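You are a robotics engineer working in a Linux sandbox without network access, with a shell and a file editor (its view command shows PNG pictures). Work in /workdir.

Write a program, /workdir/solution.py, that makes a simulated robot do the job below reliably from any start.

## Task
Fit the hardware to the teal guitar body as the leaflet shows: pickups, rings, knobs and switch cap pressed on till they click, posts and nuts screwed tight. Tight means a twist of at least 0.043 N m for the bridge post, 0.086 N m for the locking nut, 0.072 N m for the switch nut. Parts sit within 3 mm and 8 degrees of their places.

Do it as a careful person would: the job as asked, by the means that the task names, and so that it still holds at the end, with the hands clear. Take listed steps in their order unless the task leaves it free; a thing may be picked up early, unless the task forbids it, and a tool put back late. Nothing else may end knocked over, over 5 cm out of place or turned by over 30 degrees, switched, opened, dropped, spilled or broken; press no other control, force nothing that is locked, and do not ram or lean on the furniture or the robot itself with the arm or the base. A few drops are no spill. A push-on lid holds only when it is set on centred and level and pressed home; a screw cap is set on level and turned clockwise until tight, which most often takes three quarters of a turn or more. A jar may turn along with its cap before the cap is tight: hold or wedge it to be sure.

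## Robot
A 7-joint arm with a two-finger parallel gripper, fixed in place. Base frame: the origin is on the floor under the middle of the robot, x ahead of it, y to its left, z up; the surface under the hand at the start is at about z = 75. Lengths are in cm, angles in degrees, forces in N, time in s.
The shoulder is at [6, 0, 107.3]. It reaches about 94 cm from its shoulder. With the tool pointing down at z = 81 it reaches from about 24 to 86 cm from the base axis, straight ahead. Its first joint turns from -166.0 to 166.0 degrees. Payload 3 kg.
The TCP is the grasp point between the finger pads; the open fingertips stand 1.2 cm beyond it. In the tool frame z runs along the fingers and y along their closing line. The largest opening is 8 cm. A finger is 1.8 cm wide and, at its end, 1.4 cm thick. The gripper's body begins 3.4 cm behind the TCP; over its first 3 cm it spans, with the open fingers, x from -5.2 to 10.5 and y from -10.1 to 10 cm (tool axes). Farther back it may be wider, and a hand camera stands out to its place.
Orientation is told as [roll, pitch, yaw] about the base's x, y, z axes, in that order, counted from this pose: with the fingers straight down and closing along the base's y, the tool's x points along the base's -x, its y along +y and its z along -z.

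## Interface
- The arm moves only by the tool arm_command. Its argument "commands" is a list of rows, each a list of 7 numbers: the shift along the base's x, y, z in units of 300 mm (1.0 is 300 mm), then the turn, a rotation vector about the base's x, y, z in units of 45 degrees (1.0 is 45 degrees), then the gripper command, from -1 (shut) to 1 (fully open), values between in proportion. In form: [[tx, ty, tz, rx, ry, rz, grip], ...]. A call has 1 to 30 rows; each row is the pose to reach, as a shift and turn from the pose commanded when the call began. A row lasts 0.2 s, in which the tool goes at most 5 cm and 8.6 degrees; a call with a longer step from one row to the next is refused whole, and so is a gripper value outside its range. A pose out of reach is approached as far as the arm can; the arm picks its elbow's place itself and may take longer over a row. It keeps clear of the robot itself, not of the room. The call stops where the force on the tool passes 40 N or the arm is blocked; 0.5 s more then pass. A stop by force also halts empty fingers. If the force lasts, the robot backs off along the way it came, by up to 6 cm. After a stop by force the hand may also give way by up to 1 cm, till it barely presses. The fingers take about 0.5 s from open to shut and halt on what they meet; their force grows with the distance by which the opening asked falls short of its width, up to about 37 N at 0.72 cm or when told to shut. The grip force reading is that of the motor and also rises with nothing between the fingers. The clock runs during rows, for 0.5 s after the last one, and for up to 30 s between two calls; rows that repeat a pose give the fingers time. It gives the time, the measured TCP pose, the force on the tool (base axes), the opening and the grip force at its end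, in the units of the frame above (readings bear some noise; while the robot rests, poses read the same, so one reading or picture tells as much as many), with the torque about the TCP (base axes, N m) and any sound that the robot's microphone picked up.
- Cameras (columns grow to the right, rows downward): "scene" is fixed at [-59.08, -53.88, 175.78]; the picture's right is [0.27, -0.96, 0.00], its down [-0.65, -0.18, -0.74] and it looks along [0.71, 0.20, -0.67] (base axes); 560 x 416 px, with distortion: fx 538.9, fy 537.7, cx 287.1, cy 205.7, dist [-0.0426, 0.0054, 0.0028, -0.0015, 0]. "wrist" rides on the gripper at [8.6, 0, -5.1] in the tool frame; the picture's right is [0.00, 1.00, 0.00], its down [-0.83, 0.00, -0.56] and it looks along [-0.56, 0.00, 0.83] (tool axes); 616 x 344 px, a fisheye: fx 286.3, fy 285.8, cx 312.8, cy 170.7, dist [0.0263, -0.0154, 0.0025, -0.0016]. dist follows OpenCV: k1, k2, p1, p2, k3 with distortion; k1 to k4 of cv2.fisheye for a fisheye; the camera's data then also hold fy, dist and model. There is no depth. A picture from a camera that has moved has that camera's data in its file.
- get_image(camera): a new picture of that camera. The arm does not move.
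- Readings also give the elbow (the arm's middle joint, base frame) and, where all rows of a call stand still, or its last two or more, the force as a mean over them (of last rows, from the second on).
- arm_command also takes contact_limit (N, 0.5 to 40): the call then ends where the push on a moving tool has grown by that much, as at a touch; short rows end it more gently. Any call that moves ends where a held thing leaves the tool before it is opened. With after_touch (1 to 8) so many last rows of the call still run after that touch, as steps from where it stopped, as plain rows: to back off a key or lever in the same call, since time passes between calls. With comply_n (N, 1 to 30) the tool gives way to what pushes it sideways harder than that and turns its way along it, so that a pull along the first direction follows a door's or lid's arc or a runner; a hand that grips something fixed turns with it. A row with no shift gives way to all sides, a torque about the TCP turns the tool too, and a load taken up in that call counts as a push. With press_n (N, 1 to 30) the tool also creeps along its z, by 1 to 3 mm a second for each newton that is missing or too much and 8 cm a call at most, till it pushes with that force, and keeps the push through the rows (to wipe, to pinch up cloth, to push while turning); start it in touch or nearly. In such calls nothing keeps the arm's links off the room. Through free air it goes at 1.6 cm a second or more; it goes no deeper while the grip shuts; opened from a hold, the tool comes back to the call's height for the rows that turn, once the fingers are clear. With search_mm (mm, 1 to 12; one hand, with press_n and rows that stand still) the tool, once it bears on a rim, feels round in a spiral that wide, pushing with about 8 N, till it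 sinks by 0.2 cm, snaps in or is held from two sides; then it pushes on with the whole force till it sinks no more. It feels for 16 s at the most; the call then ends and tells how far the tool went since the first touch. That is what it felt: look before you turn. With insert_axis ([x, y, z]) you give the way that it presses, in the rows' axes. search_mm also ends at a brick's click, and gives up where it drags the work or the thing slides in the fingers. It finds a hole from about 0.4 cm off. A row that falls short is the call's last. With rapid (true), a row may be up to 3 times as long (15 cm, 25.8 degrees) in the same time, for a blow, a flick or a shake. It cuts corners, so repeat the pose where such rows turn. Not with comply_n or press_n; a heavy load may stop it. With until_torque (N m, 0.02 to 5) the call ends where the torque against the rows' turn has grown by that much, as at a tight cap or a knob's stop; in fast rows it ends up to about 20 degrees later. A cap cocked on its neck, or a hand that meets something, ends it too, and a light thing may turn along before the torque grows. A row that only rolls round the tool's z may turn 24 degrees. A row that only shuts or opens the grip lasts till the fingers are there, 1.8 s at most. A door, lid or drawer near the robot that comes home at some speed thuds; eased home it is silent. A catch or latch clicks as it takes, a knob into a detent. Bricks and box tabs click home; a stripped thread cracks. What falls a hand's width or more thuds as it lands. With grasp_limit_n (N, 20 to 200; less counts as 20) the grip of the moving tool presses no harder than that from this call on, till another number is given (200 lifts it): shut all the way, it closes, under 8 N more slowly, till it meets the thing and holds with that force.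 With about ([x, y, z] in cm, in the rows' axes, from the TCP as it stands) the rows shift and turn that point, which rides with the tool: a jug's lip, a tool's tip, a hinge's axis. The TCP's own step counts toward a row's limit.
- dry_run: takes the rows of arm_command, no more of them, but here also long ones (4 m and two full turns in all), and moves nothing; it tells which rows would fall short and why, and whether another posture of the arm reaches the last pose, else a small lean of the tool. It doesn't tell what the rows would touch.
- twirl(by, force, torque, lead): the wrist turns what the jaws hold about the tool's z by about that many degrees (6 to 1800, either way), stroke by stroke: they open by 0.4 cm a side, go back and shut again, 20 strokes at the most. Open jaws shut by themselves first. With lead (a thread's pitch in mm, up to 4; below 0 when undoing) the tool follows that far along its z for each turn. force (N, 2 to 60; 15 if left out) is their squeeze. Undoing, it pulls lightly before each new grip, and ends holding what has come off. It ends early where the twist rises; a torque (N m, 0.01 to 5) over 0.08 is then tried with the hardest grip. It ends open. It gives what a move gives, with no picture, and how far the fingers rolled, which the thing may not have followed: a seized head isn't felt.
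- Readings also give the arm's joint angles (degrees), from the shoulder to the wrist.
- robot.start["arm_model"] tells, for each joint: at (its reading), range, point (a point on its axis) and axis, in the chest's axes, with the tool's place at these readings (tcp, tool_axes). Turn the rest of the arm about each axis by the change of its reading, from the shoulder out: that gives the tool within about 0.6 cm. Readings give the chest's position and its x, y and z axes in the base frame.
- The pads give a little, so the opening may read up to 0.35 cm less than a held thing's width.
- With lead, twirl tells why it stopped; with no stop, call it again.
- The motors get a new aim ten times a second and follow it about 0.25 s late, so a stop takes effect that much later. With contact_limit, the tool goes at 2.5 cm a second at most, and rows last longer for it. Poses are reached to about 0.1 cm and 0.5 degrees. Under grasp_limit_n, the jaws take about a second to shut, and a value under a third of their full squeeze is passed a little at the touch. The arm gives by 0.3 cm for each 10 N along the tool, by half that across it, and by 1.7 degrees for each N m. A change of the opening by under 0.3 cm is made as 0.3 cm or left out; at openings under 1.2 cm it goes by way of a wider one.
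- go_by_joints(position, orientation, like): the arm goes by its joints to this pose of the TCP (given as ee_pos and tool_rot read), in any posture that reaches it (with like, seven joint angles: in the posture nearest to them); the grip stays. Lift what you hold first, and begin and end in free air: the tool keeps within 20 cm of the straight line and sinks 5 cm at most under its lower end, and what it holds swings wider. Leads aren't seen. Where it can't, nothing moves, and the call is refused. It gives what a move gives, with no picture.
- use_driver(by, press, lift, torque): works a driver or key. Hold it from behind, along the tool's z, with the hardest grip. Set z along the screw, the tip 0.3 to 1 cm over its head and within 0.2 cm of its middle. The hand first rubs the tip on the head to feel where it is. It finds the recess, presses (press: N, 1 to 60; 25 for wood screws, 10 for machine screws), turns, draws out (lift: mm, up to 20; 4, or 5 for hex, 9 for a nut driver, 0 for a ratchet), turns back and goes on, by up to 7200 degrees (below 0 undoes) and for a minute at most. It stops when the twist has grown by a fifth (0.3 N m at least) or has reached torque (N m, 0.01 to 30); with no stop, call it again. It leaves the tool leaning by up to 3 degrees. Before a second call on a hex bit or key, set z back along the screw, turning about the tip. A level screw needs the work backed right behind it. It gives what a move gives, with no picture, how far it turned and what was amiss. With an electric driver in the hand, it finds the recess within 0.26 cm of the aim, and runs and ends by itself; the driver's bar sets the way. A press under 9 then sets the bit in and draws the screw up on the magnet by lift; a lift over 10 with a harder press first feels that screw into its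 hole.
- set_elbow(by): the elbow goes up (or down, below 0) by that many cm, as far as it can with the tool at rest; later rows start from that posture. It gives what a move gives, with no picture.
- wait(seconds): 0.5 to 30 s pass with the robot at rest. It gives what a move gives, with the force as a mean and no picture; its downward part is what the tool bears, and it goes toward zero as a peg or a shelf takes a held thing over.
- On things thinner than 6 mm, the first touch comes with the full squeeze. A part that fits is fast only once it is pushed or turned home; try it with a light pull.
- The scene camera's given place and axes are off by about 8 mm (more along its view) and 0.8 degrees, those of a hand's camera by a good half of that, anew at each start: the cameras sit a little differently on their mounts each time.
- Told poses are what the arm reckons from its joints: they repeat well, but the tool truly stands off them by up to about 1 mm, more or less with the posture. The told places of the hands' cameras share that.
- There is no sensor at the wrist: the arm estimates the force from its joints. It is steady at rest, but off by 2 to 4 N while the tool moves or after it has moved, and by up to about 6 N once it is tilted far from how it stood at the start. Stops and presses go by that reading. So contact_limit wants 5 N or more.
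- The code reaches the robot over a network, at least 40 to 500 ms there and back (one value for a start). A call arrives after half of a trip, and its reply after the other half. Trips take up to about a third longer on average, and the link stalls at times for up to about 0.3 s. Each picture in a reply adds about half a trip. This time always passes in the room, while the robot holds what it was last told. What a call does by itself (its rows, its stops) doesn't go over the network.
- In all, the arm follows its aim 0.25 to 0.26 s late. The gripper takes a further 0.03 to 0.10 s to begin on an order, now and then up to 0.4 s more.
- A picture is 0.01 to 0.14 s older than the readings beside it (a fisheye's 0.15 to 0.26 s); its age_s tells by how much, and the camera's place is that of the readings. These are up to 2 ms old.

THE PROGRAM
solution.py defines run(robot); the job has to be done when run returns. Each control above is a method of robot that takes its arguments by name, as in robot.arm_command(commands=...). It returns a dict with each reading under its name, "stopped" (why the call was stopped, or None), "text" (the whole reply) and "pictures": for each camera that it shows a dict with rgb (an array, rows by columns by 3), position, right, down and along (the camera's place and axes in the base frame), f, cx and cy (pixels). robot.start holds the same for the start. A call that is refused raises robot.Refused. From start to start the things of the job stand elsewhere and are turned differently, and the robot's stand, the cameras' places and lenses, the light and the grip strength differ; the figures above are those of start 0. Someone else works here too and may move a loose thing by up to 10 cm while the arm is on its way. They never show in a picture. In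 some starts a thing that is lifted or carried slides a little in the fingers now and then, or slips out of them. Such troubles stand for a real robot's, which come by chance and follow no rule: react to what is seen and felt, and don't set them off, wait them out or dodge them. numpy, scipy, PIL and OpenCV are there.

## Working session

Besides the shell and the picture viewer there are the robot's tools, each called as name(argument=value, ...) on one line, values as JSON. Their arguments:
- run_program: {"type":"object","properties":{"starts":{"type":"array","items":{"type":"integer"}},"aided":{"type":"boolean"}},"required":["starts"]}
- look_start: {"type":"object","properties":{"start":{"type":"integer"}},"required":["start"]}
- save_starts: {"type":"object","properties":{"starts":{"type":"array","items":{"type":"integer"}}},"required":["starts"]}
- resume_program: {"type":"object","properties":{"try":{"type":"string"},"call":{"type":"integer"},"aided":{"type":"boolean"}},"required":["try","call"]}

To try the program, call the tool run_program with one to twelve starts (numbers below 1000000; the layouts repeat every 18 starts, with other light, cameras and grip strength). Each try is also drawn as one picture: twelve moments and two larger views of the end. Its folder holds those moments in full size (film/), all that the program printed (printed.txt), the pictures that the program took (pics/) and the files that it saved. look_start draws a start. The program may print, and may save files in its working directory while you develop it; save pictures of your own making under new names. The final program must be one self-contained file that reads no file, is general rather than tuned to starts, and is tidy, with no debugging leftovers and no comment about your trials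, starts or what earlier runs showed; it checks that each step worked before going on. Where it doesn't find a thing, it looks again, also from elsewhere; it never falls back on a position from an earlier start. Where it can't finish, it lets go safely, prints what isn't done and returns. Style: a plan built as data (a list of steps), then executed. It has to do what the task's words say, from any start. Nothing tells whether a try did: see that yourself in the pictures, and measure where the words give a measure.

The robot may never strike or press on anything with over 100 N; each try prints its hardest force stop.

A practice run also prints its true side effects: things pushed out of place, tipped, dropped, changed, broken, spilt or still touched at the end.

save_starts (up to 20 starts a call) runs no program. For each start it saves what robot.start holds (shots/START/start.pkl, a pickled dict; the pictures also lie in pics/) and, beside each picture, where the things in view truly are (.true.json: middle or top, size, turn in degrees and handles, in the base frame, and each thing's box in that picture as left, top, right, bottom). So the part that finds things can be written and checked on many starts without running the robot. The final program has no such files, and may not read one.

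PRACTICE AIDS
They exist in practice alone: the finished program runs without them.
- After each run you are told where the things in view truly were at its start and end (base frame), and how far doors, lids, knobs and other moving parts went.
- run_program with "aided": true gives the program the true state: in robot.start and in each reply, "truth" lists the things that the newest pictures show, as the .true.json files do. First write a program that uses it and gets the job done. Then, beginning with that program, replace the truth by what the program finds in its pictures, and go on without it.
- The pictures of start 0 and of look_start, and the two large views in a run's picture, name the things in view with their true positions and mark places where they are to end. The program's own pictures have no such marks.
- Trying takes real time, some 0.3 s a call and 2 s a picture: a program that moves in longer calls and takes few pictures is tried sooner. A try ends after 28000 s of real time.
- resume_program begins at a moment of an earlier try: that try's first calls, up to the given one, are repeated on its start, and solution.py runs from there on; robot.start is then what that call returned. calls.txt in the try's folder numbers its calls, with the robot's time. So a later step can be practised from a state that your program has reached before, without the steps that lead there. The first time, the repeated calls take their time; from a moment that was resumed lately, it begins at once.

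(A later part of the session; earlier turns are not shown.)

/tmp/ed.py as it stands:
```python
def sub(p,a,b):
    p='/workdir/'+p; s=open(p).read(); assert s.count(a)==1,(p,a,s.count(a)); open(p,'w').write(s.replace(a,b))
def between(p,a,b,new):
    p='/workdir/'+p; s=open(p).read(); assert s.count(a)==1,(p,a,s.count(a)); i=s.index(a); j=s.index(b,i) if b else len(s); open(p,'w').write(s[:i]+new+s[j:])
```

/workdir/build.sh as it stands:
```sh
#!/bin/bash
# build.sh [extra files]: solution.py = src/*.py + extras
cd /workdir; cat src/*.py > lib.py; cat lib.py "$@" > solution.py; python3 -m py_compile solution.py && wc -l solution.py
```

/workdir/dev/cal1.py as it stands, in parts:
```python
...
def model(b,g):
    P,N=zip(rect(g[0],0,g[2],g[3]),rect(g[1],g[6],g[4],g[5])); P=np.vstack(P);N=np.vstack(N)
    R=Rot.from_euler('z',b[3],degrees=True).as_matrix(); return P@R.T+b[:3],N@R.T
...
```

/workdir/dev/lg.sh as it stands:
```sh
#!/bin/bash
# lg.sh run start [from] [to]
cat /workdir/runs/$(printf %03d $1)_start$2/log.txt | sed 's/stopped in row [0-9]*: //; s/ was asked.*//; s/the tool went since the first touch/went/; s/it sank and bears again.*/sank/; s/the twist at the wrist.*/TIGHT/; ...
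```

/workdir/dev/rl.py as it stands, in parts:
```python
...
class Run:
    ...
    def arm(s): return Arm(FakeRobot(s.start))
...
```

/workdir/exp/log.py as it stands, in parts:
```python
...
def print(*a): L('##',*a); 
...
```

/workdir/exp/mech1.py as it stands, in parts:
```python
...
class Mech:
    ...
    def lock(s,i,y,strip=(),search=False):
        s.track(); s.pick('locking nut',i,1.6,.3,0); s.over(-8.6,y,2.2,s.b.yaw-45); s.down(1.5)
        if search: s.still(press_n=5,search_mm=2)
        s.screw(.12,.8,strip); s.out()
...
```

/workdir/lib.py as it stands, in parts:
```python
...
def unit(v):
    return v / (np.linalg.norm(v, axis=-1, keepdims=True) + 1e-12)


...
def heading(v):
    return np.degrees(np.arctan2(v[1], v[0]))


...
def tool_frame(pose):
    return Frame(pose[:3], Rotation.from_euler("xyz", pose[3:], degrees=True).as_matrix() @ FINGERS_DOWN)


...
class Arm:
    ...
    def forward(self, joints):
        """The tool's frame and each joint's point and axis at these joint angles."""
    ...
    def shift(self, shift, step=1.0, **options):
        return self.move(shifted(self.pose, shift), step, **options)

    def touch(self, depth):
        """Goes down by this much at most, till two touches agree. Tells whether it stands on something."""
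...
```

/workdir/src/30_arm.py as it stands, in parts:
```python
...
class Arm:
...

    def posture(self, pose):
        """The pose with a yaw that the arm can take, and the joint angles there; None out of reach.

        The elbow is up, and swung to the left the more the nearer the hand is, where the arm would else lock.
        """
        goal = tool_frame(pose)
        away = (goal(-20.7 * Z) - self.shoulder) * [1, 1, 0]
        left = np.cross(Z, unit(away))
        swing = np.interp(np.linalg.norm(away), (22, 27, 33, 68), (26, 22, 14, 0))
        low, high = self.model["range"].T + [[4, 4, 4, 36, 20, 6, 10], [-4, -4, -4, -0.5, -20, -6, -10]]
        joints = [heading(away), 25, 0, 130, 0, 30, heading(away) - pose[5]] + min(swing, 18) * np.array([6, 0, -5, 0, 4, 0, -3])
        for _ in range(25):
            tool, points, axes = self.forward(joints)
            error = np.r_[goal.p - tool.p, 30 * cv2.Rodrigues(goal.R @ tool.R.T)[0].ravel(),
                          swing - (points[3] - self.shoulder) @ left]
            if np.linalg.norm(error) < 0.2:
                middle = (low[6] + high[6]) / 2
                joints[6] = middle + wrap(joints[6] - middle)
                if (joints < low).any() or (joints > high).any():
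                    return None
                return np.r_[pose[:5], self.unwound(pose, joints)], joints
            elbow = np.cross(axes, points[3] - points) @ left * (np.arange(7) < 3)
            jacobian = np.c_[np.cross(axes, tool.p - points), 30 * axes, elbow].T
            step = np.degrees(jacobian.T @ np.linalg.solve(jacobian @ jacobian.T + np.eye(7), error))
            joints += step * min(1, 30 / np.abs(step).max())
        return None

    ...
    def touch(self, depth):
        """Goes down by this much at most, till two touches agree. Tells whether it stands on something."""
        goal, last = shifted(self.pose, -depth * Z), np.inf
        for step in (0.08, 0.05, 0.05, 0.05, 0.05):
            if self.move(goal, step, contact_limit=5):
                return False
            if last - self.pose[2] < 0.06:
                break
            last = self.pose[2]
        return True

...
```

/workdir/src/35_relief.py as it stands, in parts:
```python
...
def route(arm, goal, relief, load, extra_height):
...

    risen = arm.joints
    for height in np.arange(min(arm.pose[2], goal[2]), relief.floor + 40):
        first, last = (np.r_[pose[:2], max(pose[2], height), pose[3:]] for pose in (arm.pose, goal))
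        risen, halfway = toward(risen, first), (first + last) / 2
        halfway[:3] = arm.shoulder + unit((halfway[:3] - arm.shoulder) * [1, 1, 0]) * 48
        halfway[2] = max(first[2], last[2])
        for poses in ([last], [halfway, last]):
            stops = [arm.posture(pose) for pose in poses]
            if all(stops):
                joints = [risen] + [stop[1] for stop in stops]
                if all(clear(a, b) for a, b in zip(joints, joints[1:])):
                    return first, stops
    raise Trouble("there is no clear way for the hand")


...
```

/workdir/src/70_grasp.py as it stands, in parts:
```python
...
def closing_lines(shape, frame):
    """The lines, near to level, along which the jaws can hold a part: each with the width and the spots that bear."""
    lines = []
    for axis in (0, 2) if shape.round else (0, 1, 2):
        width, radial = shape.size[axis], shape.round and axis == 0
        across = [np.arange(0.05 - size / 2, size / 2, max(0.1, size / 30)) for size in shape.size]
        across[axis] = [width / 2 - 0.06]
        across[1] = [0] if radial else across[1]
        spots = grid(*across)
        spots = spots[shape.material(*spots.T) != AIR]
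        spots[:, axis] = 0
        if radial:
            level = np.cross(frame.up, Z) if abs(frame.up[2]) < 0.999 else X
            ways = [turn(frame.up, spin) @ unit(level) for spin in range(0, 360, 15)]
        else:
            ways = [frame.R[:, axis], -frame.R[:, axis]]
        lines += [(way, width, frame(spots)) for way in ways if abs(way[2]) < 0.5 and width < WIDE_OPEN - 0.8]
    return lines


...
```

```bash
cd /workdir/dev && cat > t4.py <<'E'
from rl import *
R=Run(20,4); arm=R.arm()
print(arm.model['range'])
def post(self,pose,verbose=False):
    goal = tool_frame(pose)
    away = (goal(-20.7 * Z) - self.shoulder) * [1, 1, 0]
    left = np.cross(Z, unit(away))
    swing = np.interp(np.linalg.norm(away), (22, 27, 33, 68), (26, 22, 14, 0))
    low, high = self.model["range"].T + [[4, 4, 4, 36, 20, 6, 10], [-4, -4, -4, -0.5, -20, -6, -10]]
    joints = [heading(away), 25, 0, 130, 0, 30, heading(away) - pose[5]] + min(swing, 18) * np.array([6, 0, -5, 0, 4, 0, -3])
    for _ in range(25):
        tool, points, axes = self.forward(joints)
        error = np.r_[goal.p - tool.p, 30 * cv2.Rodrigues(goal.R @ tool.R.T)[0].ravel(), swing - (points[3] - self.shoulder) @ left]
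        if np.linalg.norm(error) < 0.2: break
        elbow = np.cross(axes, points[3] - points) @ left * (np.arange(7) < 3)
        jacobian = np.c_[np.cross(axes, tool.p - points), 30 * axes, elbow].T
        step = np.degrees(jacobian.T @ np.linalg.solve(jacobian @ jacobian.T + np.eye(7), error))
        joints += step * min(1, 30 / np.abs(step).max())
    print(pose[2],_,np.linalg.norm(error).round(2),joints,low,high)
for h in (78.5,80,83,86,90,100): post(arm,np.array([41.09,31.94,h,0,0,-90.51]))
E
OMP_NUM_THREADS=1 python3 t4.py; cd ..; sed -n 14,22p runs/020_start14/calls.txt | cut -c1-420
```

```text
[[-164.  164.]
 [ -99.   99.]
 [-164.  164.]
 [   6.  174.]
 [-164.  164.]
 [ -33.  179.]
 [-209.  119.]]
78.5 2 0.11 [ 76.27  26.15 -28.48 138.98  35.41  21.39 107.33] [-160.  -95. -160.   42. -144.  -27. -199.] [160.   95.  160.  173.5 144.  173.  109. ]
80.0 2 0.08 [ 79.55  24.12 -32.2  139.69  33.76  23.16 108.62] [-160.  -95. -160.   42. -144.  -27. -199.] [160.   95.  160.  173.5 144.  173.  109. ]
83.0 2 0.02 [ 87.78  20.51 -41.31 140.73  30.72  26.92 110.92] [-160.  -95. -160.   42. -144.  -27. -199.] [160.   95.  160.  173.5 144.  173.  109. ]
86.0 2 0.05 [ 98.56  17.59 -52.99 141.29  27.97  30.91 112.92] [-160.  -95. -160.   42. -144.  -27. -199.] [160.   95.  160.  173.5 144.  173.  109. ]
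90.0 3 0.01 [116.25  15.3  -71.91 141.26  24.93  36.52 115.  ] [-160.  -95. -160.   42. -144.  -27. -199.] [160.   95.  160.  173.5 144.  173.  109. ]
100.0 4 0.11 [ 156.69   16.51 -115.48  137.59   19.28   51.34  118.44] [-160.  -95. -160.   42. -144.  -27. -199.] [160.   95.  160.  173.5 144.  173.  109. ]
14 23.1 s arm_command
15 25.8 s go_by_joints
16 31.1 s arm_command
17 32.4 s arm_command
18 33.7 s arm_command
19 34.8 s arm_command
20 36.7 s arm_command
21 38.9 s go_by_joints
22 40.4 s arm_command
```

```bash
cd /workdir && dev/lg.sh 20 14 0 75 | head -20; cat > exp/probe.py <<'E'
def run(robot):
    arm=Arm(FakeS(robot)); arm.opening=0
    print(arm.pose.round(2),arm.joints, robot.start['elbow'])
    old=arm.note
    def note(r,f=False):
        print(r['t'],r['ee_pos'],r['tool_rot'],r['ft_force'],r['joint angles'],r['stopped'],[l for l in r['text'].split('\n') if 'command' in l or 'row' in l]); old(r,f)
    arm.note=note
    print(arm.touch(2.5))
    try: arm.shift(3*Z,1.5)
    except Trouble as t: print(t)
    print(arm.touch(4.5))
    arm.shift(3*Z,1.5)
class FakeS:
    def __init__(s,r): s.r=r; s.start=dict(r.start); s.Refused=r.Refused
    def __getattr__(s,n): return getattr(s.r,n)
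E
./build.sh exp/probe.py
```

```text
 21 calibration 5 views 368 z 79.31 yaw 89.05
 32 touch True tips 0.34 
 34 #18 [5.77 6.8 0.79] F [-1. 2. 2.] w 0.0 the force on the tool passed its limit at [108 23 -69 162 68 23 -25]
 34 ## trouble: the force on the tool passed its limit at 40 N 
 56 calibration 5 views 379 z 79.19 yaw 90.04
 67 touch True tips 0.04 
2041 solution.py
```

resume_program(try="020_start14", call=15, aided=true)

```text
start 14: the program ran to its end; ended at 37 s after 6 calls; force stops 1, the hardest at 40 N; side effects: none; picture: runs/021_start14/film.png
truly, at the start (base frame, cm): teal guitar body middle [42.6, 7.5, 78.2], turned -90.0 degrees; tailpiece middle [29.3, -22.1, 76.7], turned -140.0 degrees; bridge middle [57.0, -33.2, 76.6], turned 146.0 degrees; switch plate middle [35.0, 45.5, 77.2], turned -90.0 degrees; bridge post middle [51.0, -18.7, 75.9], turned 14.0 degrees; bridge post middle [45.8, -32.9, 77.1], turned -179.0 degrees; locking nut middle [50.5, -35.4, 76.7], turned 58.0 degrees; locking nut middle [41.8, -34.2, 76.7], turned 170.0 degrees; chrome pickup middle [52.7, 36.8, 77.2], turned -90.0 degrees; black pickup middle [58.1, 43.2, 77.1], turned -107.0 degrees; pickup ring middle [43.1, 36.8, 76.5], turned -90.0 degrees; pickup ring middle [43.1, 45.2, 76.5], turned -90.0 degrees; switch nut middle [40.3, 50.3, 75.3], turned 89.0 degrees; switch cap middle [50.4, 43.7, 76.7], turned -83.0 degrees; control knob middle [40.9, -28.1, 76.8], turned 178.0 degrees; control knob middle [44.2, -18.7, 76.3], turned -110.0 degrees
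truly, at the end (base frame, cm): teal guitar body middle [42.6, 7.5, 78.2], turned -90.0 degrees; tailpiece middle [29.3, -22.1, 76.7], turned -140.0 degrees; bridge middle [57.0, -33.2, 76.6], turned 146.0 degrees; switch plate middle [35.0, 45.5, 77.2], turned -90.0 degrees; bridge post middle [51.0, -18.7, 75.9], turned 14.0 degrees; bridge post middle [45.8, -32.9, 77.1], turned -179.0 degrees; locking nut middle [50.5, -35.4, 76.7], turned 58.0 degrees; chrome pickup middle [52.7, 36.8, 77.2], turned -90.0 degrees; black pickup middle [58.1, 43.2, 77.1], turned -107.0 degrees; pickup ring middle [43.1, 36.8, 76.5], turned -90.0 degrees; pickup ring middle [43.1, 45.2, 76.5], turned -90.0 degrees; switch nut middle [40.3, 50.3, 75.3], turned 89.0 degrees; switch cap middle [50.4, 43.7, 76.7], turned -83.0 degrees; control knob middle [40.9, -28.1, 76.8], turned 178.0 degrees; control knob middle [44.2, -18.7, 76.3], turned -110.0 degrees; control knob middle [36.5, -22.9, 76.8], turned 132.0 degrees
[35.95 12.28 82.02  0.1  -0.2  -0.9 ] [118.1  22.  -79.5 163.9  62.8  24.4 -20.2] [6.9, 15.52, 136.0]
31.1 [35.87, 12.34, 80.44] [0.1, -0.1, -0.7] [-0.1, 0.6, 2.2] [108.4, 22.6, -68.7, 162.4, 68.2, 22.7, -24.4] stopped in row 23: the force on the tool changed by as much as was asked; the commanded pose now lies on the row's line, as far along as the tool got ["stopped in row 23: the force on the tool changed by as much as was asked; the commanded pose now lies on the row's line, as far along as the tool got"]
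32.4 [35.83, 12.29, 80.84] [0.3, 0.1, -0.8] [0.3, 3.0, 1.3] [110.5, 22.0, -71.3, 162.8, 66.1, 23.1, -23.0] stopped in row 3: the force on the tool changed by as much as was asked; the commanded pose now lies on the row's line, as far along as the tool got ["stopped in row 3: the force on the tool changed by as much as was asked; the commanded pose now lies on the row's line, as far along as the tool got"]
True
33.7 [35.91, 12.22, 80.43] [0.1, 0.0, -0.7] [-1.0, 2.5, 2.4] [108.2, 22.5, -68.8, 162.4, 67.8, 22.7, -24.5] stopped in row 1: the force on the tool passed its limit at 40 N (the readings are from after the stop); the commanded pose is now the measured one ['stopped in row 1: the force on the tool passed its limit at 40 N (the readings are from after the stop); the commanded pose is now the measured one']
stopped in row 1: the force on the tool passed its limit at 40 N (the readings are from after the stop); the commanded pose is now the measured one
34.9 [35.9, 12.19, 80.43] [0.1, 0.0, -0.7] [-1.1, 1.8, 2.3] [108.1, 22.5, -68.8, 162.5, 67.8, 22.7, -24.5] stopped in row 3: the force on the tool changed by as much as was asked; the commanded pose now lies on the row's line, as far along as the tool got ["stopped in row 3: the force on the tool changed by as much as was asked; the commanded pose now lies on the row's line, as far along as the tool got"]
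36.2 [35.89, 12.19, 80.45] [0.1, 0.0, -0.7] [-0.5, 1.6, 2.1] [108.2, 22.4, -68.9, 162.5, 67.7, 22.6, -24.4] stopped in row 3: the force on the tool changed by as much as was asked; the commanded pose now lies on the row's line, as far along as the tool got ["stopped in row 3: the force on the tool changed by as much as was asked; the commanded pose now lies on the row's line, as far along as the tool got"]
True
37.3 [35.93, 12.14, 83.41] [0.1, 0.0, -0.7] [-0.9, -1.4, 0.6] [127.0, 22.2, -89.6, 165.0, 58.2, 26.5, -17.1] None []
```

```bash
cd /tmp && cat > e1.py <<'E'
from ed import *
A='/workdir/src/30_arm.py'
sub(A,'''    def posture(self, pose):
        """The pose with a yaw that the arm can take, and the joint angles there; None out of reach.

        The elbow is up, and swung to the left the more the nearer the hand is, where the arm would else lock.
        """''','''    def posture(self, pose, spare=12):
        """The pose with a yaw that the arm can take, and the joint angles there; None out of reach.

        The elbow is up, and swung to the left the more the nearer the hand is, where the arm would else lock.
        The last joint stays clear of its limits by spare.
        """''')
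sub(A,'[[4, 4, 4, 36, 20, 6, 10], [-4, -4, -4, -0.5, -20, -6, -10]]','[[4, 4, 4, 36, 20, 6, spare], [-4, -4, -4, -0.5, -20, -6, -spare]]')
sub(A,'if last - self.pose[2] < 0.06:','if abs(last - self.pose[2]) < 0.06:')
sub('/workdir/src/35_relief.py','stops = [arm.posture(pose) for pose in poses]','stops = [arm.posture(pose, 2) for pose in poses]')
sub('/workdir/src/70_grasp.py','''        else:
            ways = [frame.R[:, axis], -frame.R[:, axis]]
''','''        else:
            ways = [frame.R[:, axis], -frame.R[:, axis]]
            spots *= max(0, 1 - 0.3 / np.abs(spots).max()) if shape.round else 1
''')
E
python3 e1.py; cd /workdir; ./build.sh exp/log.py; cd dev; cat plan1.py | head -60; export OMP_NUM_THREADS=1; (timeout 550 python3 plan1.py "range(0,18,2)" > /tmp/p_a.txt 2>&1 &  timeout 550 python3 plan1.py "range(1,18,2)" > /tmp/p_b.txt 2>&1; wait); cat /tmp/p_a.txt /tmp/p_b.txt | cut -c1-200 | head -80
```

```text
2127 solution.py
from plan0 import *
import lib
class FakeHand(Hand):
    def carry(s,part,grasp,tool):
        hold=grasp.tool.inverse@part.frame; part.frame=come_to_rest(part.shape,tool@hold,s.scene.relief(part))
        s.txt+='(%d>%d w%.1f)'%(np.degrees(np.arcsin(grasp.tool.R[2,0])),np.degrees(np.arcsin(tool.R[2,0])),grasp.width)
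    def topple(s,part,outward):
        F=Frame(part.frame.p+1.7*outward,turn(np.cross(Z,outward),90)@part.frame.R); part.frame=Frame((*F.p[:2],s.scene.table+.65),F.R); s.txt+='TOPPLE'
    def drag(s,part,pose,shift):
        relief=s.scene.relief(part); s.txt+='DRAG%.1f'%np.linalg.norm(shift); part.frame=come_to_rest(part.shape,Frame(part.frame.p+shift,part.frame.R),relief)
for s in eval(sys.argv[1]):
    sc,arm=world(s); t0=time.time(); out=[]; F=Fitter.__new__(Fitter); F.arm=arm; F.scene=sc; F.hand=h=FakeHand(arm,sc)
    for step in PLAN:
        part=F.choose(step); h.txt=''; r=come_to_rest(part.shape,part.frame,sc.ground()); part.frame=r if angle_between(r.up,part.frame.up)<1 and abs(r.p[2]-part.frame.p[2])<.25 else part.frame
        try:
            for i in range(7):
                if F.fitting_grasp(part,step): break
                h.txt+=' %d'%angle_between(part.frame.up,Z); h.rearrange(part)
            else: h.txt+=' LOOP'
        except Trouble as e: h.txt+=' TROUBLE '+str(e)
        if h.txt: out.append(step.shape.name.replace('switch ','s').replace('bridge ','').replace(' pickup','P').replace('pickup ','')+h.txt)
        part.seat=Frame((*step.place,step.home+step.shape.size[2]/2)); sc.move_body(sc.body)
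    print(s,'%ds'%(time.time()-t0),[attitude_at(arm,sc.body,p)[0] for p in POTS],'; '.join(out),flush=True)
0 11s [0, 0, 0] chromeP 15(0>-11 w3.8); blackP 17(0>-15 w3.8); ring 11(7>-3 w4.6); scap 90(51>-27 w1.1); knob 179(-27>51 w2.5) 89(51>-27 w2.5)
2 27s [0, 0, 0] post 125(0>0 w1.8) 124(-23>51 w1.8) 36(-7>27 w1.8); ring 13(7>0 w4.6); ring 166(0>3 w4.6); scap 89(0>0 w1.6) 89(51>-27 w1.1); knob 36(19>-15 w2.5); knob 37(0>35 w2.5)
4 25s [0, 0, 0] tailpiece 12(-3>7 w1.8); locking nut 179(51>-27 w1.6) 89(-27>51 w1.6); bridge 12(0>0 w1.3); scap 89(0>0 w1.6) 89(51>-27 w1.1); knob 42(-3>35 w2.5); knob 90(-27>51 w2.5)
6 3s [0, 0, 0] blackP 0(-15>-15 w3.8); ring 14(0>-3 w4.6); scap 89(51>-27 w1.1); knob 42(-3>39 w2.5)
8 7s [0, 0, 0] tailpiece 0(0>0 w1.8); locking nut 89(0>0 w1.6) 89(-27>51 w1.6); chromeP 19(11>3 w3.8); scap 90(51>-27 w1.1)
10 9s [0, 0, 0] tailpiece 0DRAG1.5 0DRAG1.5 0DRAG10.0 0(0>0 w1.8); bridge 16(11>0 w1.3); chromeP 26(0>0 w3.8); blackP 17(-7>-15 w3.8); scap 89(-27>51 w1.1); knob 90(0>0 w1.4) 89(51>-27 w2.5); knob 37(
12 7s [0, 0, 0] post 37(27>-7 w1.8); tailpiece 14(0>-11 w1.8); locking nut 0(0>0 w1.6); blackP 14(0>11 w3.8); scap 89(51>-27 w1.1); knob 38(39>0 w2.5); knob 37(11>47 w2.5)
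14 5s [12, 12, 0] post 36(0>35 w1.8); bridge 15(11>0 w1.3); blackP 15(0>15 w3.8); snut 0(0>0 w1.8); scap 90(-27>51 w1.1); knob 41(-7>31 w2.5)
16 5s [0, 0, 0] post 124(-23>51 w1.8) 36(31>-3 w1.8); tailpiece 12(0>-11 w1.8); bridge 0DRAG3.5; scap 89(-27>51 w1.1); knob 41(-3>35 w2.5)
1 22s [0, 0, 0] post 36(0>35 w1.8); blackP 0(-23>-23 w3.8); ring 18(7>11 w4.6); scap 90(15>0 w1.6) 89(51>-27 w1.1)
3 32s [0, 0, 0] bridge 89DRAG2.5 90(0>0 w1.3)TOPPLE 0DRAG3.5; blackP 0(-7>-7 w3.8); scap 90(-3>0 w1.6) 90(51>-27 w1.1); knob 31(31>0 w2.5); knob 179(0>0 w2.5) 179(51>-27 w2.5) 89(51>-27 w2.5)
5 4s [0, 12, 0] locking nut 0(0>0 w1.6); scap 90(-27>51 w1.1); knob 33(27>-3 w2.5)
7 5s [0, 0, 0] post 37DRAG2.5 37(31>-3 w1.8); bridge 0(3>3 w1.3); chromeP 17(0>-11 w7.0); blackP 20(0>-19 w7.0); scap 89(51>-27 w1.1); knob 40(39>0 w2.5)
9 48s [0, 0, 0] locking nut 179(0>0 w1.6) 179(51>-27 w1.6) 89(51>-27 w1.6); locking nut 0(0>0 w1.6); snut 90(0>0 w0.7) 89(-27>51 w1.8); scap 89(0>0 w1.6) 90(51>-27 w1.1); knob 39(19>-19 w2.5); knob 89
11 6s [0, 0, 0] locking nut 0(0>0 w1.6); bridge 90(15>15 w1.3)TOPPLE 0(0>0 w1.3); blackP 13(0>11 w3.8); snut 38(3>43 w1.8); scap 90(51>-27 w1.1)
13 26s [0, 0, 0] post 44(-3>39 w1.8); post 124(-23>51 w1.8) 36(-7>27 w1.8); locking nut 0(0>0 w1.6); locking nut 0(0>0 w1.6); bridge 179(-7>-7 w1.3)TOPPLE 90(0>0 w1.3)TOPPLE 0(0>0 w1.3); blackP 17(19>
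15 10s [0, 0, 0] post 36(31>-3 w1.8); locking nut 179(-27>51 w1.6) 89(51>-27 w1.6); bridge 11(0>0 w1.3); blackP 17(0>15 w3.8); ring 0(0>0 w4.6); snut 44(15>-27 w1.8); scap 90(51>-27 w1.1); knob 40(35>
17 8s [0, 0, 0] tailpiece 13(0>-7 w1.8); chromeP 24(23>0 w7.0); ring 13(-11>0 w4.6); snut 134(7>-27 w1.8); scap 89(51>-27 w1.1); knob 89(0>0 w2.5) 90(51>-27 w2.5); knob 37(39>3 w2.5)Traceback (most recent call last):
  File "/tmp/e1.py", line 3, in <module>
    sub(A,'''    def posture(self, pose):
    ~~~^^^^^^^^^^^^^^^^^^^^^^^^^^^^^^^^^^
            """The pose with a yaw that the arm can take, and the joint angles there; None out of reach.
            ^^^^^^^^^^^^^^^^^^^^^^^^^^^^^^^^^^^^^^^^^^^^^^^^^^^^^^^^^^^^^^^^^^^^^^^^^^^^^^^^^^^^^^^^^^^^
    ...<6 lines>...
            The last joint stays clear of its limits by spare.
            ^^^^^^^^^^^^^^^^^^^^^^^^^^^^^^^^^^^^^^^^^^^^^^^^^^
            """''')
            ^^^^^^^
  File "/tmp/ed.py", line 2, in sub
    p='/workdir/'+p; s=open(p).read(); assert s.count(a)==1,(p,a,s.count(a)); open(p,'w').write(s.replace(a,b))
                       ~~~~^^^
FileNotFoundError: [Errno 2] No such file or directory: '/workdir//workdir/src/30_arm.py'
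```

```bash
cd /tmp && sed -i "s#/workdir/src#src#g" e1.py && python3 e1.py && cd /workdir && ./build.sh exp/log.py && cd dev && export OMP_NUM_THREADS=1 && timeout 550 python3 plan1.py "[1,2,4,9]" | grep -o "^[0-9]* \|scap[^;]*;\?\|snut[^;]*\|LOOP\|TROUBLE.*"
```

```text
2129 solution.py
1 
scap 90(0>0 w1.1) 89(51>-27 w1.1)
2 
scap 89(-3>0 w1.6) 89(51>-27 w1.1);
4 
scap 89(3>0 w1.6) 89(51>-27 w1.1);
9 
snut 90(0>0 w1.8) 89(-27>51 w1.8)
scap 89(3>0 w1.6) 89(51>-27 w1.1);
```

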